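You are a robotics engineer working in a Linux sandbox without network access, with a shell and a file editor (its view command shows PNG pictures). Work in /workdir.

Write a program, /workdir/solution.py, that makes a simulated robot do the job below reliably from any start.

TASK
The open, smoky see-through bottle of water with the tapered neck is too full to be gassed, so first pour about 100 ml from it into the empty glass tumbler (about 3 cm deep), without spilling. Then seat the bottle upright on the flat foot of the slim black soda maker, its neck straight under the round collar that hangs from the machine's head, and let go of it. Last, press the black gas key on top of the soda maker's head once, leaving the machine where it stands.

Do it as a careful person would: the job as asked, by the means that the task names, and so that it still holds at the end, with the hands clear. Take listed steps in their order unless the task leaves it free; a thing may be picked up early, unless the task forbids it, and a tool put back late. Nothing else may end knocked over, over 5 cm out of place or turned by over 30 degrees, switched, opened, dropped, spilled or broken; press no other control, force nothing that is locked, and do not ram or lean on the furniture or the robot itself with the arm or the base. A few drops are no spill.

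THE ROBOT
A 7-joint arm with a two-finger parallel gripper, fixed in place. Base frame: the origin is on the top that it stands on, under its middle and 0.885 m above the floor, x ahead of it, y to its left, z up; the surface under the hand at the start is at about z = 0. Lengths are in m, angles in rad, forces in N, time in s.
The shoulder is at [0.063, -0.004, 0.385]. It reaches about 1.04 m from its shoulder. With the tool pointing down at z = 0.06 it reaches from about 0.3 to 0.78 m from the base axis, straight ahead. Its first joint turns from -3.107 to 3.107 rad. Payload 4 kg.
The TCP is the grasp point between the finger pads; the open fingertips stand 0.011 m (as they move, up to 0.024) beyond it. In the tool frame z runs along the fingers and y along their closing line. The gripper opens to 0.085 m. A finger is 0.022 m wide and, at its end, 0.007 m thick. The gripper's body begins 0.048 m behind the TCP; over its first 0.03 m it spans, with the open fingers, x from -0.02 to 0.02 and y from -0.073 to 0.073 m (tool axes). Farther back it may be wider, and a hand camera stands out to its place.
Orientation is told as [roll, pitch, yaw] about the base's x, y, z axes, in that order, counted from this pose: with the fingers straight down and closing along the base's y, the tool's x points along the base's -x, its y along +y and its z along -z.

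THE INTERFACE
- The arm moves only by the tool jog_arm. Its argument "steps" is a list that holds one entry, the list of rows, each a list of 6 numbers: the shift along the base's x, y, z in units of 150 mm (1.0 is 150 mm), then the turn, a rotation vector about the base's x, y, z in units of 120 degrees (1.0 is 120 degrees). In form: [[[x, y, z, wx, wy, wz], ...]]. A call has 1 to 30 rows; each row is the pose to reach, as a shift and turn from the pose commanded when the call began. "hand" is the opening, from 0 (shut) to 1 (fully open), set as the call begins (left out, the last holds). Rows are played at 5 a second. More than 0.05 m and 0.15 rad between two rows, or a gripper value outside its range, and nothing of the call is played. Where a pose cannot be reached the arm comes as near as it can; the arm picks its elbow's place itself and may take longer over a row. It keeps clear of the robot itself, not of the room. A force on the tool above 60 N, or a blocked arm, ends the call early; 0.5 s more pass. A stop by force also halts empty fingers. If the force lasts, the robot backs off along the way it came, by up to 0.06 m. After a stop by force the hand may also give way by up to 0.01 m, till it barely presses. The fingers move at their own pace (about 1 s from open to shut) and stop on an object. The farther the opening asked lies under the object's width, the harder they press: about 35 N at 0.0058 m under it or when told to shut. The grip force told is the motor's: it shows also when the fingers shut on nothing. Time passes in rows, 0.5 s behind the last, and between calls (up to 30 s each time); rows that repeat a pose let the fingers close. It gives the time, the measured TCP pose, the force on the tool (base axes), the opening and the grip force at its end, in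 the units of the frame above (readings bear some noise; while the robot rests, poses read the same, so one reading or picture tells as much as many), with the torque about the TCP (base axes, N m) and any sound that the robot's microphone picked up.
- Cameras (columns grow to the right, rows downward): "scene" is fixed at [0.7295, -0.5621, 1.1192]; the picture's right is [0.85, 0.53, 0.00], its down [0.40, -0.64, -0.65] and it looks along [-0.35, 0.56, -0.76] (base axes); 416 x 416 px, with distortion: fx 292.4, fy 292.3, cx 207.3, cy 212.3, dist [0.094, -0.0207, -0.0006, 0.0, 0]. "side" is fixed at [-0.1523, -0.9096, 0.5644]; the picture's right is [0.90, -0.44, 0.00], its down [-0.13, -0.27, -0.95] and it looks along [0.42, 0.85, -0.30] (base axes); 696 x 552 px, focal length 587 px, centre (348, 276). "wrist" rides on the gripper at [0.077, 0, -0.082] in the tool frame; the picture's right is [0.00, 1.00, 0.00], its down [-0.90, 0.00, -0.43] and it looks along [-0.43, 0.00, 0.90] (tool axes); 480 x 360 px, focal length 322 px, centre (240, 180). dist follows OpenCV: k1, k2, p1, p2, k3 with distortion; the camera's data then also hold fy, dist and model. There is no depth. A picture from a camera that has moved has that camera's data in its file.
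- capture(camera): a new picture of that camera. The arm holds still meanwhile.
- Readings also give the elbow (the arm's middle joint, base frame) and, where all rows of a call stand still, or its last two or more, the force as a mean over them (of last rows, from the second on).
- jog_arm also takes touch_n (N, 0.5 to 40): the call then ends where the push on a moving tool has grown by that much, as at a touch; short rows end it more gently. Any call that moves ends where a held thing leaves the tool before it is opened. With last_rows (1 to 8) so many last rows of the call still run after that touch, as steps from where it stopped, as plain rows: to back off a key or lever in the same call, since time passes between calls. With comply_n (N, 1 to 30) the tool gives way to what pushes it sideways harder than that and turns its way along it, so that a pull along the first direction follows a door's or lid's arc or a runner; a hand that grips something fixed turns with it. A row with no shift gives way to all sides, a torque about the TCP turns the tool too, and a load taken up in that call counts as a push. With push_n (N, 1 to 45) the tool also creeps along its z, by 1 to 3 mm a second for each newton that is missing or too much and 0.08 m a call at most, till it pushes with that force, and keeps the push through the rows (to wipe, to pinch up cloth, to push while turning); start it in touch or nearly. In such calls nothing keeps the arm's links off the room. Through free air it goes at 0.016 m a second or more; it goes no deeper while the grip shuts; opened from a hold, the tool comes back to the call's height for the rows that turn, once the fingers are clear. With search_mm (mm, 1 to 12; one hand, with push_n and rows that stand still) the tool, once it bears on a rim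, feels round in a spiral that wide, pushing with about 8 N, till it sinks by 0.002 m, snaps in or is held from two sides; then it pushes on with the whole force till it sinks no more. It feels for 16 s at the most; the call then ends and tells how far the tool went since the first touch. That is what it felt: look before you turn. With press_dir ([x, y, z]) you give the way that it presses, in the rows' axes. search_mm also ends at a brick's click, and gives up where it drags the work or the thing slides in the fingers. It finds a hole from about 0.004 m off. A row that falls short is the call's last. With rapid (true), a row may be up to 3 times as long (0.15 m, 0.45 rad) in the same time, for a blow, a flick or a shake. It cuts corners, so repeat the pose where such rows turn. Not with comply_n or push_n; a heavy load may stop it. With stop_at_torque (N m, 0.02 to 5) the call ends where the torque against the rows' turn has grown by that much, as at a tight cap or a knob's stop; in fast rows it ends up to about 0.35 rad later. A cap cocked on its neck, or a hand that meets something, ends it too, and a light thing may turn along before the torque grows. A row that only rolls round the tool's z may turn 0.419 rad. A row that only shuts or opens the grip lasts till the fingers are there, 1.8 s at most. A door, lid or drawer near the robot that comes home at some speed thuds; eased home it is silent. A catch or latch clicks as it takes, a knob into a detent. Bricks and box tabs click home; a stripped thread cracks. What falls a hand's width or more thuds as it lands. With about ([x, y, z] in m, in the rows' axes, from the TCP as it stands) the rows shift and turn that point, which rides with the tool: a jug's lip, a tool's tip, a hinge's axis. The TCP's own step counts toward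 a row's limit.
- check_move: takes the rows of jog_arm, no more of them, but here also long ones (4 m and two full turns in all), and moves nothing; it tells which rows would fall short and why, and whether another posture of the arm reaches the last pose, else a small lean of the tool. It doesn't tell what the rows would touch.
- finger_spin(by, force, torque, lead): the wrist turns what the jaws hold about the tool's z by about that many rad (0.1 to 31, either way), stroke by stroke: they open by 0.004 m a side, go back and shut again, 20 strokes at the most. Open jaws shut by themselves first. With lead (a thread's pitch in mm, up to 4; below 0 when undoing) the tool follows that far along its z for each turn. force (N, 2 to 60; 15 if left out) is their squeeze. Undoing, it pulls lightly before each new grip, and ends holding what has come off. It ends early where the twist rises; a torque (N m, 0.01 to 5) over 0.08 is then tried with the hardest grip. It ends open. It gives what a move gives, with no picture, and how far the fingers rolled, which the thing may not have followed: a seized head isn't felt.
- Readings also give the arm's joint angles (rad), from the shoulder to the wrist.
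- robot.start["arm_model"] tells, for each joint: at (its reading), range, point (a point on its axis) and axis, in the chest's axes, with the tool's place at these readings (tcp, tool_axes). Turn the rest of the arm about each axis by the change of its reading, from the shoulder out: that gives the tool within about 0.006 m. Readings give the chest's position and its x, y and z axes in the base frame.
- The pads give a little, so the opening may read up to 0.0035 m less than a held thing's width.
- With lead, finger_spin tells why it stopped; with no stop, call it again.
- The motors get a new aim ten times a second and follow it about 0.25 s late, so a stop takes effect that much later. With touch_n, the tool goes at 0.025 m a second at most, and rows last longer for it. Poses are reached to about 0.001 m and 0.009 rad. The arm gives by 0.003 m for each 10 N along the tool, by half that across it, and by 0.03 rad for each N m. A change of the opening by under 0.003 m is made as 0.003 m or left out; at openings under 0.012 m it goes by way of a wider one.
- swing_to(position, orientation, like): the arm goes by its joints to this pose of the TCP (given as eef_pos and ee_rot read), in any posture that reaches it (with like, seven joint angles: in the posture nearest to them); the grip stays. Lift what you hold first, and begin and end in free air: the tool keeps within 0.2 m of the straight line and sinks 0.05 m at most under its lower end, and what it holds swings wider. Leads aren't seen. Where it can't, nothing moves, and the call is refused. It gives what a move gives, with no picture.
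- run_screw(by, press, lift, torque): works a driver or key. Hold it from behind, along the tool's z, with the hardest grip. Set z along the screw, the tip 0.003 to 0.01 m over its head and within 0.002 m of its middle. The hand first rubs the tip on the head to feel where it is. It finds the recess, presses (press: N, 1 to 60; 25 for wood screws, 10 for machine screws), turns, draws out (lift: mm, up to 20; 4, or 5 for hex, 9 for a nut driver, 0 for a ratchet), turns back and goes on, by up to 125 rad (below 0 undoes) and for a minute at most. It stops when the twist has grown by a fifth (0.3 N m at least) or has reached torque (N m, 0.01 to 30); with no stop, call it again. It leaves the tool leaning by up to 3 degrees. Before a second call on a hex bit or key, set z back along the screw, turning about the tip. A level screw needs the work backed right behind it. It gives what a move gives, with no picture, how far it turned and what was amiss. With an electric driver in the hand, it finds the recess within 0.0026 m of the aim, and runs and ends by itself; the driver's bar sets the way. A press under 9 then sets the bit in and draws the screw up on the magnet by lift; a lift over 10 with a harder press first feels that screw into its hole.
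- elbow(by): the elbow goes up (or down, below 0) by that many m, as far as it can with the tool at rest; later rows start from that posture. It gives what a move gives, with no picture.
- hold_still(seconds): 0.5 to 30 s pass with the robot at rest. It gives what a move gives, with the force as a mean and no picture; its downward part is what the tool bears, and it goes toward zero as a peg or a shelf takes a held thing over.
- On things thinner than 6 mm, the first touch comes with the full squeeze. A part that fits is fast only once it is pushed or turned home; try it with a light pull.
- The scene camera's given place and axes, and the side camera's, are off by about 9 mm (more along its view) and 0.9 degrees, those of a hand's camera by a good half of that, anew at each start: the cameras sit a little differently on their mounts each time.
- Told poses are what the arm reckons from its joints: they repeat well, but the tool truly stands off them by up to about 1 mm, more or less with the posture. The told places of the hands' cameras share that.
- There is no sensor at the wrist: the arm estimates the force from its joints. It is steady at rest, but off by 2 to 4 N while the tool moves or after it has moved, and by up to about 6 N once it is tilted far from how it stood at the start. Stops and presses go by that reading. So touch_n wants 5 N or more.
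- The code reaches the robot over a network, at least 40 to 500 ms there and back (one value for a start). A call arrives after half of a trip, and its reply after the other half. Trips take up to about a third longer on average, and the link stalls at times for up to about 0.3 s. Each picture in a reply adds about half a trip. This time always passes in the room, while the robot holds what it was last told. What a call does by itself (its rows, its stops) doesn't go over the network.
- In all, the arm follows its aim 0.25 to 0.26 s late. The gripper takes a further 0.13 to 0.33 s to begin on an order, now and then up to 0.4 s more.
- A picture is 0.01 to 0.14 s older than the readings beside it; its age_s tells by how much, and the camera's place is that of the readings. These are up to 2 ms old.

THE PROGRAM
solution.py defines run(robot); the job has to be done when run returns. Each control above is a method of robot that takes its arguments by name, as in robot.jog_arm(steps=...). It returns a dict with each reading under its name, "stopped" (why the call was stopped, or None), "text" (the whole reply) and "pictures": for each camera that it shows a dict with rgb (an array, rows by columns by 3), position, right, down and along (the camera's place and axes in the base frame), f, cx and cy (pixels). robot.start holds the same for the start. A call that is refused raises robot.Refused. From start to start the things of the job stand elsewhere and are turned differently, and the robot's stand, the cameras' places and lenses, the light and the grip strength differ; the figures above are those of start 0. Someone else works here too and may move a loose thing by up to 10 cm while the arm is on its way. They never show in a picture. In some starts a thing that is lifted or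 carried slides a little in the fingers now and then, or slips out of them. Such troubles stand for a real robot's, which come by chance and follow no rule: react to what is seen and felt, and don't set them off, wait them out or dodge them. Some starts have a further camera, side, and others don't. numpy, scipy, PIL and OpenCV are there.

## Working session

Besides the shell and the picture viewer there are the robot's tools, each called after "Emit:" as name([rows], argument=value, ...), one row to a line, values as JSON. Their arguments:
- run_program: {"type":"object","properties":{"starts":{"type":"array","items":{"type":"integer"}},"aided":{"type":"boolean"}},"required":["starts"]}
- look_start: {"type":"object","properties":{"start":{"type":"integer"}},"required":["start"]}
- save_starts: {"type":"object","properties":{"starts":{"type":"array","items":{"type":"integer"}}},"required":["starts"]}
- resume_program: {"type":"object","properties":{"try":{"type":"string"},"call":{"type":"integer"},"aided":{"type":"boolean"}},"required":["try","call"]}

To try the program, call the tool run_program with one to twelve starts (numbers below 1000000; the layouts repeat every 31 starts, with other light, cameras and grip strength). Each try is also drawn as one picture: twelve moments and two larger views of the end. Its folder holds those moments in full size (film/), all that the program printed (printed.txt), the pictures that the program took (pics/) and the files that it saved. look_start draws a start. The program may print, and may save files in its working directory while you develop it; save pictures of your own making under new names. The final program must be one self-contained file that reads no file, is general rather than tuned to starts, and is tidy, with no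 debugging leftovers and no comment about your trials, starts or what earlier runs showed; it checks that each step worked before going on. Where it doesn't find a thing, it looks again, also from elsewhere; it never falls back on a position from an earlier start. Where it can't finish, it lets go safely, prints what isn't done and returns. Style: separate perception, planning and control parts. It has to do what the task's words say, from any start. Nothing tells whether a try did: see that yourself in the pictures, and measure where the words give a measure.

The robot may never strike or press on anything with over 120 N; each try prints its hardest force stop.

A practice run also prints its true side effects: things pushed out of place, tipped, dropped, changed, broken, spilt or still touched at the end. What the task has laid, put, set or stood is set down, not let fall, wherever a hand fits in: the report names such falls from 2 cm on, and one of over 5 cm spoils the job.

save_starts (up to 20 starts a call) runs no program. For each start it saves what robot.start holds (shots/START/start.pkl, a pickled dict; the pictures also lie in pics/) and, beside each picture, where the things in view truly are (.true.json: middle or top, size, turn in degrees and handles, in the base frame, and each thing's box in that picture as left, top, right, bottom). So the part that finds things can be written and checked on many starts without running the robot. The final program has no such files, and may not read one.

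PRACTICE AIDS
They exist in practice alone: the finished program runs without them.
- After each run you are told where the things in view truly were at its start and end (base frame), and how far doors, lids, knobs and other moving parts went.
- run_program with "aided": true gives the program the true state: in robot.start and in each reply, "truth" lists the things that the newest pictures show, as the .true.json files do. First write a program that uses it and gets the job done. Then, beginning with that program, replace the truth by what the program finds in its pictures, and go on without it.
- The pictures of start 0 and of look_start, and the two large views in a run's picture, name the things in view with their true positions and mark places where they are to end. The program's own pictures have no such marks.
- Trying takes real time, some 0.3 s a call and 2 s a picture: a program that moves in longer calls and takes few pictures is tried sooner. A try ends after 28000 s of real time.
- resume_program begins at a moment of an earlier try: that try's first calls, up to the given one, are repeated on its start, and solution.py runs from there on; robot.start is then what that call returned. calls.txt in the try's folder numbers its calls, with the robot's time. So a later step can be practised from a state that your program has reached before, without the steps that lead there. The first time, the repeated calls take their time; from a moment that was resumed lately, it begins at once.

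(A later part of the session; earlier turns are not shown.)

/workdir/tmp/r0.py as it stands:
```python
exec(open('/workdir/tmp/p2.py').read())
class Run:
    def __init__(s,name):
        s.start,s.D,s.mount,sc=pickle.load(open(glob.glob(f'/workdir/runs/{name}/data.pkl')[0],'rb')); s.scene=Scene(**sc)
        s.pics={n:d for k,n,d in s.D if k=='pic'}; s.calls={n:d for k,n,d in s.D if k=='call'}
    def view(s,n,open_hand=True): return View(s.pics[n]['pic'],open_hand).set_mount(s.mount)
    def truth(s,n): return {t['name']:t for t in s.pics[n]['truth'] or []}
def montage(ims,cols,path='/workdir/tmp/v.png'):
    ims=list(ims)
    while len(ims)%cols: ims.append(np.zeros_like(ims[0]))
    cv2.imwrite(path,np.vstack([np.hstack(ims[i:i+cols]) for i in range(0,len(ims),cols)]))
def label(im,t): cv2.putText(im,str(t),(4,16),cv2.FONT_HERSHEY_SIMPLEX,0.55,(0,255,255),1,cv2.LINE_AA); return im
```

```bash
cd /workdir && cat src/e_motion.py src/f_look.py src/c_see2.py
```

```text
# ---------------------------------------------------------------------------
# Control: single motions
# ---------------------------------------------------------------------------

class Driver:
    """Sends motions to the robot and keeps its newest readings."""

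    def __init__(self, robot):
        self.robot, self.arm, self.reading = robot, Arm(robot.start), robot.start
        self.clicks = 0

    @property
    def q(self):
        return np.array(self.reading["joint angles"])

    @property
    def tcp(self):
        return np.array(self.reading["eef_pos"])

    @property
    def axes(self):
        return Rotation.from_euler("xyz", self.reading["ee_rot"]).as_matrix() @ TOOL_DOWN

    @property
    def opening(self):
        return self.reading["opening"]

    def _call(self, control, **arguments):
        try:
            self.reading = control(**arguments)
        except self.robot.Refused as refusal:
            raise Trouble(f"the robot refused a motion ({refusal})") from None
        self.clicks += "click" in str(self.reading.get("heard"))
        return self.reading["stopped"]

    def swing(self, route):
        for q in swing_stops(self.arm, route):
            tcp, tool = (part[0] for part in self.arm.forward(q)[:2])
            with warnings.catch_warnings():
                warnings.simplefilter("ignore")
                angles = Rotation.from_matrix(tool @ TOOL_DOWN).as_euler("xyz")
            try:
                stop = self._call(self.robot.swing_to, position=tcp.tolist(), orientation=angles.tolist(),
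                                  like=q.tolist())
            except Trouble:
                stop = self.glide(*self.arm.forward(joint_line(self.q, q)[1:])[:2])
            if stop:
                raise Trouble(f"a swing was stopped ({stop})")

    def play(self, position, axes, **options):
        """Plays poses as the rows of one call. Returns why the robot stopped early, or None."""
        rows = np.hstack([(position - self.tcp) / 0.15, rotvec_of(axes @ self.axes.T) / rad(120)])
        return self._call(self.robot.jog_arm, steps=[rows.tolist()], **options)

    def glide(self, position, axes, speed=0.12, spin=0.45, **options):
        """Moves on through the poses, easing in and out. Returns why the robot stopped early, or None."""
        position = np.vstack([self.tcp, position])
        turns = Rotation.from_matrix(np.concatenate([self.axes[None], np.reshape(axes, (-1, 3, 3))]))
        times = np.r_[0, np.cumsum(1e-6 + np.maximum(np.linalg.norm(np.diff(position, axis=0), axis=1) / speed,
                                                     (turns[1:] * turns[:-1].inv()).magnitude() / spin))]
        ends = np.linspace(0, times[-1], int(times[-1] / 3.7) + 2)
        for begin, end in zip(ends, ends[1:]):
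            rows = int((end - begin) * np.pi / 2 / 0.2) + 1
            at = np.minimum(begin + (end - begin) * np.sin(np.pi / 2 * np.arange(1, rows + 1) / rows) ** 2, end)
            stop = self.play(np.column_stack([np.interp(at, times, axis) for axis in position.T]),
                             Slerp(times, turns)(at).as_matrix(), **options)
            if stop:
                return stop
        return None

    def set_opening(self, width):
        self._call(self.robot.jog_arm, steps=[[[0.0] * 6]], hand=float(np.clip(width / FULL_OPENING, 0, 1)))

    def wait(self, seconds):
        self._call(self.robot.hold_still, seconds=seconds)

    def picture(self, camera="wrist"):
        return self.robot.capture(camera=camera)["pictures"][camera]


# ---------------------------------------------------------------------------
# Control: looking
# ---------------------------------------------------------------------------

# Rounds of high views, as (azimuth, pitch, roll) of the tool in degrees.
SURVEYS = [[(65, 68, 0), (65, 33, 0), (38, 40, 20), (15, 68, 0), (10, 33, 0), (-40, 68, 0)],
           [(-85, 60, 0), (-35, 35, 0), (-10, 55, -25), (40, 68, 0), (50, 50, -25), (100, 55, 0)],
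           [(135, 55, 0), (100, 30, 0), (25, 50, 0), (-70, 35, 0), (-130, 55, 0)]]
ALL_ROUND = rad(np.arange(-180.0, 180.0, 15.0))


class Looker:
    """Moves the open hand's camera about and keeps the scene up to date."""

    def __init__(self, driver, rng):
        self.driver, self.rng, self.scene = driver, rng, Scene()
        self.pictures, self.mount, self.rounds = [], None, 0
        self.overview, self.sightings, self.level = [], [], None
        self.tumbler_doubted, self.false_alarms = False, 0

    def view(self):
        self.pictures.append(self.driver.picture())
        return View(self.pictures[-1]).set_mount(self.mount)

    def calibrate(self):
        self.mount = calibrate_mount(self.pictures[:12], self.mount)

    def survey(self):
        """Takes a new round of views from high over everything."""
        driver, pictures = self.driver, []
        space = Space(driver.arm, UNSEEN_SOLIDS if self.scene.station is None else self.scene.solids_but())
        for azimuth, pitch, roll in rad(SURVEYS[self.rounds % len(SURVEYS)]):
            out = np.array([0.0, 0.04, 0.08, 0.12])
            position = [0.06, 0.0, 0.56] + (0.66 - 0.27 * pitch + out)[:, None] * heading(azimuth)
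            try:
                route, _ = route_to_any(space, driver.q, position, tool_axes(azimuth + 0 * out, pitch, roll),
                                        self.rng, 5 * out)
            except Trouble:
                continue
            driver.swing(route)
            pictures.append(driver.picture())
        self.rounds += 1
        self.pictures += pictures
        self.calibrate()
        self.overview = [View(picture).set_mount(self.mount) for picture in pictures]

    def look_at(self, name, outline, pose, height, azimuths, dips, distances, doubtful=()):
        """A view of a thing's supposed pose, from where little of its outline is hidden."""
        driver = self.driver
        position, axes = camera_poses(on_table(pose, height), azimuths, rad(dips), distances)
        others, hidden = self.scene.solids_but(name) + STAND_SOLIDS + BASE_COLUMN, []
        for eye in position + axes @ CAMERA_PLACE:
            points = outline(pose[None], eye)[0][0]
            sight = eye + np.linspace(0.0, 0.98, 25)[:, None, None] * (points - eye)
            hidden.append((distance_to(others, sight) < 0.003).any(0).mean())
        space = Space(driver.arm, self.scene.solids_but() + list(doubtful))
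        route, _ = route_to_any(space, driver.q, position, axes, self.rng,
                                5 * np.array(hidden) + self.rng.normal(0, 0.1, len(hidden)))
        driver.swing(route)
        return self.view()

    def find_all(self):
        views = []
        for _ in SURVEYS:
            self.survey()
            views += self.overview
            pose = find_station(views)
            if pose is not None:
                break
        else:
            raise Trouble("the soda maker was not found")
        self.overview = views
        self.scene = Scene(pose, pose, placed(CANISTER_BAY, pose)[:2])
        self.find_bottle()
        self.find_tumbler()

    def _search(self, name, candidates, close_view, locate):
        """Looks closely at the likely places of a loose thing; first where it stood last, then all over."""
        last = getattr(self.scene, name)
        for attempt in range(4):
            if attempt == 0 and last is not None:
                places = [last]
            else:
                if attempt:
                    self.survey()
                places = candidates(self.overview, self.scene.solids_but(name) + unfit_ground(self.scene.station))
            for place in places:
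                for _ in range(2):
                    setattr(self.scene, name, place)
                    try:
                        view = close_view(place)
                    except Trouble:
                        break
                    if locate(view):
                        return
                    seen = candidates([view], self.scene.solids_but(name) + unfit_ground(self.scene.station))
                    if not seen:
                        break
                    place = seen[0]
            setattr(self.scene, name, last)
        raise Trouble(f"the {name} was not found standing on the table")

    def find_bottle(self):
        def close_view(place):
            return self.look_at("bottle", bottle_outline, place, 0.11, ALL_ROUND, (42, 52), (0.33, 0.38),
                                [post(place, 0.12, (0.0, 0.2))])
        self._search("bottle", bottle_candidates, close_view, self.locate_bottle)

    def find_tumbler(self):
        def close_view(place):
            return self.look_at("tumbler", tumbler_outline, place, 0.08, ALL_ROUND, (55, 68), (0.3, 0.36),
                                [post(self.scene.bottle, 0.1, (0.0, 0.2))])
        before = self.scene.tumbler
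        self._search("tumbler", tumbler_candidates, close_view, self.locate_tumbler)
        if before is not None:
            self.false_alarms = self.false_alarms + 1 if np.linalg.norm(self.scene.tumbler - before) < 0.006 else 0
        self.tumbler_doubted = False

    def locate_bottle(self, view):
        """Refines the bottle's place in a close view. Tells whether it is there."""
        scene = self.scene
        view = view.relative_to(scene.ground(scene.bottle) * UP, np.eye(3))
        place, share = search_near([view], bottle_outline, scene.bottle,
                                   scene.solids_but("bottle", "tumbler", "maker"), 0.021)
        stands_out = share >= 0.7
        level = self.level or water_level([(view, place if stands_out else scene.bottle)])
        if level is None:
            return False
        if not stands_out:
            place, score = find_standing(view, scene.bottle, level)
            if score < 0.36:
                return False
        scene.bottle = place
        self.sightings.append((view, place))
        self.level = water_level(self.sightings[:3]) or level
        return True

    def locate_tumbler(self, view):
        """Refines the tumbler's place in a close view. Tells whether it is there."""
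        place, share = fit_outline([view], tumbler_outline, self.scene.tumbler, self.scene.solids_but("tumbler"),
                                   line=True)
        if share < 0.55:
            return False
        self.scene.tumbler = place
        return True

    def check_tumbler(self, view, bottle_base, bottle_axes):
        """Notes a doubt if the view should show the tumbler beside the bottle, but doesn't."""
        near = np.linalg.norm(view.eye[:2] - self.scene.tumbler) < 0.35
        if near and self.false_alarms < 2:
            self.tumbler_doubted |= rim_missing(view, self.scene.tumbler, self.scene.solids_but("tumbler", "bottle"),
                                                bottle_base, bottle_axes)

    def maker_in_place(self, view):
        """Whether the soda maker's foot, with the bottle on it, shows where it was."""
        scene = self.scene
        maker, share = fit_outline([view], soda_maker_outline, scene.maker, scene.solids_but("maker"), reaches=(6, 3, 2))
        return share > 0.5 and np.linalg.norm(maker[:2] - scene.maker[:2]) < 0.004

    def find_maker(self):
        """Refines the poses of the soda maker and the canister beside it in close views."""
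        scene, views = self.scene, []
        for dips in ((40, 46, 52), (58, 64, 70), (35, 45, 55, 65)):
            try:
                views.append(self.look_at("maker", soda_maker_outline, scene.maker, 0.13,
                                          scene.maker[2] + rad(np.arange(0, 26, 5)), dips, (0.38, 0.44, 0.5)))
            except Trouble:
                continue
            maker, share = fit_outline(views, soda_maker_outline, scene.maker, scene.solids_but("maker"))
            if share < 0.55:
                maker, share = search_near(views, soda_maker_outline, scene.maker, scene.solids_but("maker"), 0.1)
            if share >= 0.55:
                break
        else:
            raise Trouble("the soda maker was not found from close by")
        scene.maker = maker
        for distance in (0.007, 0.11):
            canister, share = search_near(views, canister_outline, scene.canister, scene.solids_but("canister"), distance)
            if share > 0.5:
                scene.canister = canister
                return

    def forget_water(self):
        self.sightings, self.level = [], None

    def held_shift(self, grip):
        """How the bottle has shifted from this grip, or None if it isn't seen. Checks the tumbler as well."""
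        view = View(self.driver.picture(), open_hand=False).set_mount(self.mount)
        base, axes = grip.frame(self.driver.tcp, self.driver.axes)
        shift, score = find_held(view.relative_to(base, axes), grip.height, self.level if axes[2, 2] > 0.99 else None)
        self.check_tumbler(view, base, axes)
        return shift if score > 0.3 else None


# The bottle close up: its see-through wall shows as a faint, sharp edge against anything,
# and its water as bluer than what lies around it.

def colour_steps(view, points, normals, sigma, shifts=(0.0,)):
    """The change of the logarithm of each colour outward across an outline, and so many pixels beyond it."""
    uv = view.project(points)
    across = unit(view.project(points + 1e-4 * normals) - uv)
    return [np.stack([sample(channel, uv + (shift + 1.5 * sigma) * across)
                      - sample(channel, uv + (shift - 1.5 * sigma) * across)
                      for channel in view.log_colours(sigma)], -1) for shift in shifts]


def mean_shown(view, values, points, used):
    used = used & view.shows(points)
    return (values * used).sum(1) / (used.sum(1) + 0.1 * used.shape[1])


def glass_scores(view, outline, sigma):
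    """How much there is an edge on each outline, and none just outside of it."""
    points, normals, used = outline
    millimetre = 0.001 * view.focal[0] / np.linalg.norm(points.mean((0, 1)) - view.eye)
    shifts = np.r_[0.0, 3.3 * sigma + millimetre * np.arange(3)]
    edge, *beyond = np.linalg.norm(colour_steps(view, points, normals, sigma, shifts), axis=-1)
    values = np.minimum(edge / 0.1, 1) - 0.75 * np.minimum(np.max(beyond, 0) / 0.15, 1)
    return mean_shown(view, values, points, used)


def water_scores(view, outline, sigma):
    """How much each outline bounds water."""
    points, normals, used = outline
    steps, = colour_steps(view, points, normals, sigma)
    warmer = np.clip((steps[..., 0] - steps[..., 2]) / 0.15, -0.3, 1)
    return mean_shown(view, (warmer + np.minimum(np.linalg.norm(steps, axis=-1) / 0.3, 1)) / 2, points, used)


def glass_outline(eyes, lowest):
    """The flanks and the shoulder of the bottle in its own frame, for each place of the camera in that frame."""
    body = np.linspace(lowest, SHOULDER_HEIGHT - 0.001, int((SHOULDER_HEIGHT - lowest) / 0.009) + 5)
    z = np.r_[body, np.linspace(SHOULDER_HEIGHT + 0.001, 0.187, 12), np.linspace(0.193, 0.219, 6)]
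    flanks = side_outline(np.zeros((len(eyes), 2)), eyes.T[..., None], z, bottle_radius(z) - 0.0002, bottle_slope(z))
    share = np.linspace(0.15, 0.85, 5)[:, None]
    outward = np.hstack([unit((flanks[0][:, k - 1, None] * (1 - share) + flanks[0][:, k, None] * share) * [1, 1, 0])
                         for k in (len(body), len(body) + len(z))])
    shoulder = SHOULDER_HEIGHT * UP + (BODY_RADIUS - 0.0002) * outward
    return joined(flanks, (shoulder, sight_normals(shoulder, np.cross(UP, outward), outward, eyes[:, None]),
                           np.ones(outward.shape[:2], bool)))


def shore_scores(view, places, levels, sigma, sides=(180, 0)):
    """How much the water's far (180) and near (0) shore show at these places and levels."""
    return np.mean([water_scores(view, circle_outline(places, view.eye, bottle_radius(levels) - BOTTLE_WALL, levels,
                                                      side + np.linspace(-60, 60, 27)), sigma) for side in sides], 0)


def best_guess(scores, guesses, step, sigmas):
    """Climbs from a grid of guesses to the best score, on ever sharper pictures."""
    rng = np.random.default_rng(0)
    for sigma, keep, size in zip(sigmas, (60, 40, 20, 10), (1.0, 0.7, 0.4, 0.25)):
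        best = guesses[np.argsort(-scores(guesses, sigma))[:keep]]
        guesses = np.vstack([best, np.repeat(best, 30, 0) + rng.normal(0, size * np.array(step), (30 * keep, len(step)))])
    final = scores(guesses, sigmas[-1])
    return guesses[np.argmax(final)], final.max()


def find_standing(view, near, level):
    """The place of the bottle within 0.03 m of `near` even before dark things, and its score."""
    def scores(places, sigma):
        bases = np.c_[places, np.zeros(len(places))]
        points, normals, used = glass_outline(view.eye - bases, 0.06)
        inner = BODY_RADIUS - BOTTLE_WALL
        flanks = side_outline(places, view.eye, np.linspace(0.008, 0.07, 10), inner, 0.0)
        bottom = circle_outline(places, view.eye, inner, 0.0035, np.linspace(-65, 65, 14))
        return np.mean([glass_scores(view, (points + bases[:, None], normals, used), sigma),
                        water_scores(view, flanks, sigma), water_scores(view, bottom, sigma),
                        shore_scores(view, places, np.full(len(places), level), sigma)], 0)

    shifts = np.arange(-0.03, 0.0301, 0.0015)
    return best_guess(scores, near + np.array(list(itertools.product(shifts, shifts))), [0.001, 0.001],
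                      (2.0, 1.5, 1.0, 1.0))


def find_held(view, height, level):
    """How the bottle has shifted (ahead, left, up, lean ahead, lean left) at the TCP, and the score of that.

    The view's frame is that of the bottle as it is thought to be held. For a tilted bottle the level is None.
    """
    def scores(shifts, sigma):
        axes = turn(np.c_[-shifts[:, 4], shifts[:, 3], np.zeros(len(shifts))])
        bases, back = shifts[:, :3] + height * (UP - axes[:, :, 2]), axes.transpose(0, 2, 1)
        points, normals, used = glass_outline(((view.eye - bases)[:, None] @ axes)[:, 0], 0.106)
        score = glass_scores(view, (points @ back + bases[:, None], normals @ back, used), sigma)
        if level is not None:
            surface = bases + level * axes[:, :, 2]
            score += 0.35 * shore_scores(view, surface, surface[:, 2], sigma, sides=(180,))
        unmoved = np.exp(-0.5 * ((shifts / [0.003, 0.002, 0.002, 0.03, 0.01]) ** 2).sum(1))
        return score + 0.04 * unmoved - 0.02 * ((shifts / [0.006, 0.001, 0.03, 0.18, 0.01]) ** 2).sum(1)

    shifts = itertools.product(np.arange(-0.012, 0.0121, 0.003), [0.0], np.arange(-0.039, 0.0151, 0.0015),
                               np.arange(-0.32, 0.321, 0.02), [0.0])
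    return best_guess(scores, np.array(list(shifts)), [0.001, 0.0005, 0.001, 0.012, 0.005], (3.0, 2.0, 1.2, 1.2))


def water_level(sightings):
    """The water's level from views of the standing bottle, each with the bottle's place; None if unclear."""
    levels = np.arange(0.045, 0.19, 0.00025)
    scores = np.mean([shore_scores(view, np.tile(xy, (len(levels), 1)), levels, 1.2) for view, xy in sightings], 0)
    scores = ndimage.gaussian_filter1d(scores, 1.5)
    best = np.argmax(scores)
    rival = scores[np.abs(levels - levels[best]) > 0.005].max()
    return levels[best] if scores[best] > max(0.27, 1.2 * rival) else None


def rim_missing(view, place, solids, base, axes):
    """Whether the tumbler's rim fails to show within 0.008 m of its place, beside a bottle with that base and axes."""
    points, _, used = (part[0] for part in tumbler_outline(place[None], view.eye))
    x, y, z = ((view.eye + np.linspace(0, 1, 60)[:, None, None] * (points - view.eye) - base) @ axes).T
    used &= view.shows(points, solids) & ~((np.hypot(x, y) < bottle_radius(z) + 0.0015) & (z < BOTTLE_HEIGHT)).any(1)
    if used.sum() < 8:
        return False
    shifts = np.array(list(itertools.product(np.arange(-0.008, 0.0081, 0.001), repeat=2)))
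    points, normals, _ = (part[:, used] for part in tumbler_outline(place + shifts, view.eye))
    light = np.log(view.grey)
    inside, *line, outside = (sample(light, view.project(points + across * normals))
                              for across in (-0.003, -0.0005, 0.0, 0.0005, 0.003))
    score = np.clip((np.minimum(inside, outside) - np.min(line, 0)) / 0.2, 0, 1).mean(1).max()
    return score < np.interp(used.sum(), [8, 24], [0.75, 0.55])
```

```bash
cd /workdir && cat src/b_shapes.py src/c_see3.py; cat tmp/log.py; cat tmp/B.py
```

```text
# ---------------------------------------------------------------------------
# Shapes
# ---------------------------------------------------------------------------

BOTTLE_HEIGHT, SHOULDER_HEIGHT = 0.222, 0.14
BODY_RADIUS, NECK_RADIUS, BOTTLE_WALL = 0.038, 0.0168, 0.002
BOTTLE_PROFILE = np.array([(0.0, BODY_RADIUS), (SHOULDER_HEIGHT, BODY_RADIUS), (0.19, NECK_RADIUS),
                           (BOTTLE_HEIGHT, NECK_RADIUS)])
TUMBLER_RADIUS, RIM_RADIUS, TUMBLER_HEIGHT = 0.04, 0.0386, 0.092
CANISTER_RADIUS, CANISTER_HEIGHT = 0.048, 0.22

# The soda maker's frame: origin on the table under the collar, x into the machine.
FOOT_TOP, COLLAR_BOTTOM = 0.016, 0.248
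KEY_TOP = np.array([0.025, 0.0, 0.345])


def bottle_radius(z):
    return np.interp(z, *BOTTLE_PROFILE.T)


def bottle_slope(z):
    return (bottle_radius(z + 1e-4) - bottle_radius(z - 1e-4)) / 2e-4


def block(x, y, z, pose=(0.0, 0.0, 0.0)):
    """A box by its spans in a thing's frame, as (x, y, yaw, half x, half y, rounding, bottom, top)."""
    middle = placed([np.mean(x), np.mean(y), 0.0], pose)
    return (*middle[:2], pose[2], np.ptp(x) / 2, np.ptp(y) / 2, 0.0, *z)


def post(xy, radius, z):
    """An upright cylinder, in the same form as a block."""
    return (xy[0], xy[1], 0.0, 0.0, 0.0, radius, *z)


def soda_maker_solids(pose):
    return [block((-0.06, 0.15), (-0.049, 0.049), (0.0, FOOT_TOP), pose),
            block((0.055, 0.15), (-0.058, 0.05), (0.0, 0.335), pose),
            block((0.095, 0.135), (-0.04, 0.04), (0.335, 0.38), pose),
            block((-0.03, 0.1), (-0.03, 0.03), (0.29, 0.335), pose),
            post(pose, 0.028, (COLLAR_BOTTOM, 0.29))]


def appliance_solids(pose):
    """The ice maker with its lid's tab, the coffee machine, and the socket block with its leads.

    They make up one drinks station, whose frame is that of the soda maker's bay.
    """
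    return [block((-0.12, 0.14), (0.072, 0.472), (0.0, 0.42), pose),
            block((-0.025, 0.045), (0.05, 0.072), (0.4, 0.415), pose),
            block((-0.355, -0.09), (0.47, 0.665), (0.0, 0.36), pose),
            block((-0.388, -0.336), (0.22, 0.425), (0.0, 0.122), pose),
            block((-0.336, -0.1), (0.34, 0.47), (0.0, 0.11), pose)]


def unfit_ground(pose):
    """Where the bottle must not come to stand: beyond the table's edges and on the station's cable."""
    spans = [((-3.0, 3.0), (-3.0, -0.2)), ((-3.0, 3.0), (0.55, 3.0)), ((-3.0, -1.13), (-3.0, 3.0)),
             ((0.33, 3.0), (-3.0, 3.0)), ((-0.45, -0.38), (0.32, 0.44)), ((-0.48, -0.44), (0.44, 0.55))]
    return [block(x, y, (-1.0, 0.05), pose) for x, y in spans]


def bottle_solids(xy):
    return [post(xy, bottle_radius(z), (0.0, top))
            for z, top in ((0.0, 0.155), (0.155, 0.172), (0.172, 0.19), (0.19, BOTTLE_HEIGHT))]


@dataclass
class Scene:
    """Where the things stand: the station and the soda maker by (x, y, yaw), the others by (x, y)."""
    station: np.ndarray = None
    maker: np.ndarray = None
    canister: np.ndarray = None
    bottle: np.ndarray = None
    tumbler: np.ndarray = None

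    def solids(self, *names):
        shapes = {"maker": soda_maker_solids, "bottle": bottle_solids,
                  "canister": lambda xy: [post(xy, CANISTER_RADIUS, (0.0, CANISTER_HEIGHT))],
                  "tumbler": lambda xy: [post(xy, TUMBLER_RADIUS, (0.0, TUMBLER_HEIGHT))]}
        return [solid for name in names if getattr(self, name) is not None
                for solid in shapes[name](getattr(self, name))]

    def ground(self, xy):
        """The height at which a thing stands at this place."""
        return FOOT_TOP if distance_to(self.solids("maker")[:1], on_table(xy, FOOT_TOP / 2)) < 0 else 0.0

    def solids_but(self, *names):
        others = [name for name in ("maker", "canister", "bottle", "tumbler") if name not in names]
        return self.solids(*others) + appliance_solids(self.station)


STAND_SOLIDS = [block((-0.087, 0.132), (-0.128, 0.222), (0.0, 0.1)),
                post((-0.048, 0.17), 0.03, (0.0, 0.8)),
                block((-0.145, -0.015), (0.13, 0.21), (0.785, 0.865))]
BASE_COLUMN = [post((0.06, 0.0), 0.05, (0.0, 0.31)), post((0.06, 0.0), 0.08, (0.31, 0.44))]
UNSEEN_SOLIDS = [block((0.2, 2.0), (-2.0, 2.0), (0.0, 0.43), (0.06, 0.0, k * np.pi / 2)) for k in range(4)]

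# Balls that cover the arm, as (share of the link's length, radius).
UPPER_ARM = [(0.3, 0.06), (0.45, 0.05), (0.6, 0.055), (0.75, 0.065), (0.88, 0.072), (1.0, 0.075)]
FOREARM = [(0.18, 0.068), (0.36, 0.056), (0.54, 0.048), (0.7, 0.052), (0.85, 0.058), (1.0, 0.06)]
FULL_OPENING = 0.085
SHUT_TIP = np.array([-0.009, 0.0, 0.023])
CAMERA_PLACE, CAMERA_DIP = np.array([0.077, 0.0, -0.082]), rad(25.5)


def hand_balls(opening):
    """Balls (x, y, z, radius) in the tool frame that cover the hand at this opening."""
    inward = (FULL_OPENING - opening) / 2
    forward = np.sqrt(0.0666 ** 2 - (0.055 - inward) ** 2) - 0.0375
    balls = [(0, 0, -0.26, 0.052), (0, 0, -0.22, 0.044), (0, 0, -0.185, 0.042), (0, 0, -0.15, 0.042),
             (0, 0, -0.115, 0.04), (0, 0.018, -0.07, 0.024), (0, -0.018, -0.07, 0.024),
             (0.055, 0.03, -0.155, 0.026), (0.055, -0.03, -0.155, 0.026),
             (0.052, 0, -0.115, 0.014), (0.082, 0, -0.094, 0.022),
             (-0.047, 0, -0.12, 0.022), (-0.047, 0, -0.097, 0.022)]
    for side in (-1, 1):
        balls += [(0, side * 0.056, -0.082, 0.016), (0, side * (0.06 - inward / 2), -0.06, 0.014)]
        for x in (-0.008, 0.008):
            balls += [(x, side * (0.0675 - inward), -0.04 + forward, 0.007),
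                      (x * 0.7, side * (0.048 - inward), -0.018 + forward, 0.008),
                      (x * 0.7, side * (0.046 - inward), 0.004 + forward, 0.008)]
    return np.array(balls, float)


# Finding the things anywhere on the table.

# Level patches of the drinks station, as (height, x span, y span, weight): dark tops weigh
# more than zero, and the free room about them, through which the table or floor shows, less.
STATION_PATCHES = [(0.41, (-0.11, 0.13), (0.085, 0.31), 2.0), (0.41, (-0.2, -0.15), (0.0, 0.3), -0.5),
                   (0.41, (0.16, 0.2), (0.08, 0.45), -1.0), (0.41, (-0.1, 0.1), (-0.22, -0.16), -0.5),
                   (0.34, (-0.02, 0.11), (-0.02, 0.02), 1.0), (0.34, (-0.33, -0.13), (0.49, 0.64), 1.0),
                   (0.22, (-0.025, 0.035), (-0.14, -0.08), 1.0), (0.22, (-0.03, 0.08), (-0.2, -0.175), -0.7),
                   (0.0, (-0.05, 0.0), (-0.035, 0.035), 1.0), (0.0, (-0.03, 0.04), (-0.14, -0.08), 1.0),
                   (0.0, (-0.3, -0.1), (-0.18, 0.04), -1.5)]
CANISTER_BAY = (0.005, -0.111, 0.0)


def darkness_maps(views, z, step):
    """Per view, how dark a level plane looks, from -1 (like the table) to 1; NaN where unseen."""
    grid, bright = table_grid(step, z), np.percentile([view.rgb[..., 0] for view in views], 80)
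    return np.array([np.where(view.shows(grid), sample(np.clip((0.5 - view.rgb[..., 0] / bright) / 0.15, -1, 1),
                                                       view.project(grid)), np.nan) for view in views])


def station_outline(poses, eye):
    """The soda maker with its neighbours, the canister and the ice maker's lid."""
    bay = poses[:, :2] + (turn(poses[:, 2:] * UP) @ CANISTER_BAY)[:, :2]
    return joined(soda_maker_outline(poses, eye), canister_outline(bay, eye),
                  box_outline(poses, eye, (-0.1215, 0.1375), (0.072, 0.325), (0.41, 0.41), 0.0, ("front", "right", "back")))


def find_station(views, step=0.01):
    """The rough pose of the soda maker among its neighbours, or None."""
    layers, margin = {}, 80
    for z in {patch[0] for patch in STATION_PATCHES}:
        maps = darkness_maps(views, z, step)
        layers[z] = np.pad(np.float32(np.nansum(maps, 0) / (np.isfinite(maps).sum(0) + 0.3)), margin)
    grid, peaks = table_grid(step), []
    rows, columns = grid.shape[:2]
    for yaw in np.arange(-np.pi, np.pi, rad(4)):
        score = np.zeros((rows, columns), np.float32)
        for z, x, y, weight in STATION_PATCHES:
            probes = list(itertools.product(np.linspace(*x, 3), np.linspace(*y, 4), [0.0]))
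            for dx, dy, _ in np.rint(placed(probes, (0.0, 0.0, yaw)) / step).astype(int) + margin:
                score += weight / len(probes) * layers[z][dy:dy + rows, dx:dx + columns]
        peaks.append((score.max(), *grid.reshape(-1, 3)[score.argmax(), :2], yaw))
    fits = []
    while peaks and len(fits) < 4:
        pose = np.array(max(peaks)[1:])
        peaks = [peak for peak in peaks if abs(wrap(peak[3] - pose[2])) > 0.15]
        for width, spread in ((0.012, [0.012, 0.012, 0.04]), (0.005, [0.004, 0.004, 0.013])):
            poses = pose + np.array(list(itertools.product(range(-3, 4), repeat=3))) * spread
            scores = outline_scores(views, station_outline, poses, width)
            pose = poses[np.argmax(scores)]
        fits.append((scores.max(), *pose))
    score, *pose = max(fits)
    return fit_outline(views, station_outline, pose, reaches=(4, 3, 2))[0] if score > 0.33 else None


def search_near(views, outline, pose, solids, distance):
    """The best fit of a dark thing within that distance of a pose, and the share of its outline found."""
    shifts = np.arange(-distance, distance + 0.001, 0.007)
    poses = pose + np.array(list(itertools.product(*[shifts, shifts, rad(np.arange(-20, 21, 5))][:len(pose)])))
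    poses = poses[np.argsort(-outline_scores(views, outline, poses, 0.007))[:30]]
    return fit_outline(views, outline, poses[np.argmax(outline_scores(views, outline, poses, 0.007, solids))], solids)


def open_places(grid, solids, radius):
    """Where on the table a thing of this radius can stand within the arm's reach."""
    spots = grid * [1, 1, 0] + 0.01 * UP
    return (distance_to(list(solids) + STAND_SOLIDS, spots) > radius) & (np.linalg.norm(spots, axis=-1) < 0.9)


def best_places(places, scores, least, count=3):
    """The places with the highest scores that lie well apart."""
    chosen = []
    for k in np.argsort(-scores)[:2000]:
        if scores[k] > least and all(np.linalg.norm(places[k] - other) > 0.05 for other in chosen):
            chosen.append(places[k])
    return chosen[:count]


def bottle_candidates(views, solids, step=0.006):
    """Likely places of the bottle, the best first."""
    grid = table_grid(step)
    maps = np.concatenate([darkness_maps(views, z, step) for z in (0.03, 0.1)])
    dark = (np.nansum(maps, 0) > -0.4 * np.isfinite(maps).sum(0)) & open_places(grid, solids, BODY_RADIUS - 0.008)
    places = grid[dark][:, :2]
    if not len(places):
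        return []
    return best_places(places, outline_scores(views, bottle_outline, places, 0.007), 0.2)


def tumbler_candidates(views, solids, step=0.002):
    """Likely places of the tumbler, whose rim is a thin dark ring, the best first."""
    grid = table_grid(step, TUMBLER_HEIGHT - 0.001)
    offsets = np.rint(heading(rad(np.arange(0, 360, 7.5)))[:, :2] * RIM_RADIUS / step).astype(int).reshape(6, -1, 2)
    ridge, count = np.zeros(grid.shape[:2], np.float32), np.zeros(grid.shape[:2], np.float32)
    for view in views:
        size = 2 * int(1.0 / max(view.eye[2] - TUMBLER_HEIGHT, 0.2)) + 3
        closed = cv2.morphologyEx(view.grey, cv2.MORPH_CLOSE, np.ones((size, size)))
        shown = view.shows(grid) & (np.linalg.norm(grid - view.eye, axis=2) < 0.85)
        ridge += shown * sample(np.minimum((1 - view.grey / closed) / 0.25, 1), view.project(grid))
        count += shown
    ridge = ridge / np.maximum(count, 1)
    ridge = cv2.dilate(ridge, np.ones((2, 2))) - blur(ridge, 4)
    sectors = np.sort([np.mean([np.roll(ridge, (-dy, -dx), (0, 1)) for dx, dy in sector], 0) for sector in offsets], 0)
    free = open_places(grid, solids, TUMBLER_RADIUS - 0.008)
    return best_places(grid[free][:, :2], sectors[:5].mean(0)[free], 0.12)




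# ---- dev logging (not part of the final program)
import pickle, time, traceback, functools
_LOG = open("log.txt", "w")
_DATA = []
_STATE = dict(depth=0, clock=0.0, truth=None)
np.set_printoptions(precision=4, suppress=True, linewidth=200)


def _log(*a):
    print("%6.1f" % _STATE["clock"], "  " * _STATE["depth"], *a, file=_LOG, flush=True)


def _short(v):
    if isinstance(v, np.ndarray):
        return str(np.round(v, 4).tolist()) if v.size <= 7 else f"<{v.shape}>"
    if isinstance(v, (tuple, list)):
        return "(" + ", ".join(_short(x) for x in v[:4]) + ")"
    if isinstance(v, Grip):
        return "Grip(%.4f %.1f %.4f)" % (v.height, np.degrees(v.pitch), v.ahead)
    if isinstance(v, Goals):
        return "Goals(%d, %.1f)" % (len(v.places), (v.risks + v.costs).min())
    if isinstance(v, Carry):
        return f"Carry({'here ' if v.before is None else ''}{_short(v.places[0])}->{_short(v.places[-1])} cost {v.cost:.1f})"
    if isinstance(v, (float, np.floating)):
        return "%.4f" % v
    if callable(v):
        return getattr(v, "__name__", "?")
    if isinstance(v, (View, Job, Looker, Driver, Space, Scene)):
        return ""
    return str(v)[:80]


def _wrap(owner, name, enter=True):
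    f = owner[name] if isinstance(owner, dict) else getattr(owner, name)

    @functools.wraps(f)
    def g(*a, **k):
        args = " ".join(_short(x) for x in a if not isinstance(x, list)) + " " + " ".join(f"{n}={_short(x)}" for n, x in k.items())
        if enter:
            _log(">", name, args)
        _STATE["depth"] += 1
        t = time.process_time()
        try:
            r = f(*a, **k)
        except Exception as e:
            _STATE["depth"] -= 1
            _log("!", name, type(e).__name__, e)
            raise
        _STATE["depth"] -= 1
        if r is not None or not enter:
            _log("<", name, "" if enter else args, "=", _short(r), "cpu %.1f" % (time.process_time() - t))
        return r
    if isinstance(owner, dict):
        owner[name] = g
    else:
        setattr(owner, name, g)


for _c in (Job, Handler, Looker):
    for _n, _f in list(vars(_c).items()):
        if callable(_f) and not _n.startswith("__") and _n not in ("view", "move", "move_checked", "standing_place", "check_tumbler", "forget_water"):
            _wrap(_c, _n, _n not in ("plan", "held_shift", "check_grip", "locate_bottle", "locate_tumbler", "maker_in_place"))
for _n in ("find_station", "water_level", "search_near", "fit_outline", "bottle_candidates", "tumbler_candidates", "calibrate_mount", "find_standing", "find_held", "rim_missing"):
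    _wrap(globals(), _n, False)


def _truth(reply):
    t = reply.get("truth")
    if not t:
        return None
    return t


_call0, _picture0 = Driver._call, Driver.picture


def _call(self, control, **arguments):
    stop = _call0(self, control, **arguments)
    r = self.reading
    _STATE["clock"] = r["clock"]
    _STATE["calls"] = _STATE.get("calls", 0) + 1
    opts = {k: v for k, v in arguments.items() if k not in ("steps", "position", "orientation", "like")}
    _log(". #%d" % _STATE["calls"], "swing" if "like" in arguments else "rows %d" % len(arguments["steps"][0]) if "steps" in arguments else "", opts or "",
         "tcp", _short(self.tcp), "F", np.round(r["contact_force"], 1).tolist(), "op %.4f" % r["opening"], "STOP " + str(stop)[:90] if stop else "",
         "gf %.0f" % r["grip_force"], "HEARD " + str(r.get("heard")) if r.get("heard") else "")
    _DATA.append(("call", _STATE["calls"], {k: v for k, v in r.items() if k != "pictures"}))
    return stop


def _picture(self, camera="wrist"):
    reply = self.robot.capture(camera=camera)
    _STATE["calls"] = _STATE.get("calls", 0) + 1
    pic = reply["pictures"][camera]
    truth = reply.get("truth")
    _DATA.append(("pic", _STATE["calls"], dict(pic=pic, tcp=self.tcp, axes=self.axes, truth=truth, camera=camera, grip=getattr(_STATE.get("job"), "grip", None).__dict__ if getattr(_STATE.get("job"), "grip", None) else None)))
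    note = ""
    if truth:
        for t in (truth if isinstance(truth, list) else []):
            if t.get("name") in ("soda bottle", "tumbler"):
                note += f" {t['name']} {t.get('centre')} {t.get('tilt') or ''}"
    _log(". #%d picture" % _STATE["calls"], camera, note)
    return pic


Driver._call, Driver.picture = _call, _picture
_init0 = Job.__init__


def _init(self, robot):
    _init0(self, robot)
    _STATE["job"] = self


Job.__init__ = _init
_run0 = run


def run(robot):
    try:
        _run0(robot)
    except Exception:
        _log(traceback.format_exc())
        print(traceback.format_exc()[-400:])
    finally:
        job = _STATE.get("job")
        _log("scene", job.scene)
        pickle.dump((robot.start, _DATA, job.looker.mount, dict(vars(job.scene))), open("data.pkl", "wb"))
"""brief summary of runs: events and perception errors against the truth"""
exec(open('/workdir/tmp/r0.py').read())
import re,os
for pat in sys.argv[1:]:
  for d in sorted(glob.glob('/workdir/runs/'+pat)):
    name=os.path.basename(d); R=Run(name); L=open(d+'/log.txt').read().split('\n')
    print('==',name,open(d+'/printed.txt').read().strip()[:300],'end %s'%L[-2][:7])
    n=None; errs=[]; lv=[]; grasps=0; minsc=[]; est=None; swings=0
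    for line in L:
        m=re.search(r'#(\d+) picture',line)
        if m: n=int(m.group(1))
        swings+=' swing ' in line
        m=re.search(r'< (search_near bottle_outline|find_standing).*= \(\[ *([-0-9.]+), ([-0-9.]+)\], ([-0-9.]+)\)',line)
        if m: est=np.array([float(m.group(2)),float(m.group(3))]); how=m.group(1)[0]+m.group(4)[:4]
        if '< locate_bottle' in line:
            T=R.truth(n).get('soda bottle')
            if 'False' in line: print('  ',line[:7],'#%d bottle NOT located'%n,how,T and T['centre'])
            elif T:
                e=np.linalg.norm(est-T['centre'][:2])*1000; errs.append(e)
                if e>3.2: print('  ',line[:7],'#%d bottle err %.1f'%(n,e),how)
        m=re.search(r'< water_level += ([0-9.]+)',line)
        if m and (not lv or abs(lv[-1]-float(m.group(1)))>0.002): lv.append(float(m.group(1)))
        m=re.search(r'< find_held +([0-9.]+) (\S+) += \(\[(.*)\], ([-0-9.]+)\)',line)
        if m:
            s=np.array(eval(m.group(3))); minsc.append(float(m.group(4))); p=R.pics[n]; g=Grip(**p['grip']); T=R.truth(n).get('soda bottle'); note=''
            if T:
                base,axes=g.frame(p['tcp'],p['axes']); ax=turn([-s[4],s[3],0]); c=s[:3]+g.height*(UP-ax[:,2])+0.111*ax[:,2]
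                e=(c-(np.array(T['centre'])-base)@axes)*1000; dt=np.degrees(np.arccos(min(1,(axes@ax[:,2])[2])))-T['tilt']
                if np.abs(e).max()>3 or abs(dt)>3: note='ERR %s %.0fdeg'%(np.round(e,1),dt)
            if note or (np.abs(s[[0,2,3]])>[0.0025,0.0025,0.052]).any(): print('  ',line[:7],'#%d shift'%n,np.round(s[[0,2]]*1000,1),'%.1fdeg'%np.degrees(s[3]),m.group(4)[:4],note)
        grasps+='> grasp' in line
        if re.search(r'! (check_grip|grasp|look_at|_search|survey|move|tilt|line_up|find_maker)|rim_missing.*True|maker_in_place.*False|locate_tumbler.*False|Traceback|> (seat|press_key|pour_out)',line) or ('STOP' in line and "'touch_n': 6.0" not in line) or ('HEARD' in line): print('  ',re.sub(' +',' ',line)[:190])
        if '> survey' in line and float(line[:7])>1: print('  ',line[:7],'survey again')
    T={}
    for k in sorted(R.pics): T.update(R.truth(k))
    fin=''
    if 'soda maker stand' in T: fin='seat off %.1f maker err %.1f'%(1000*np.linalg.norm(np.subtract(T['soda bottle']['centre'][:2],T['soda maker stand']['top'][:2])),1000*np.linalg.norm(R.scene.maker[:2]-T['soda maker stand']['top'][:2]))
    print('   levels',lv,'poured',[round(water_volume(lv[0])-water_volume(l)) for l in lv[1:]],'grasps',grasps,'swings',swings,'bottle err max %.1f'%max(errs or [0]),'held min %.2f'%min(minsc or [0]),fin)
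```

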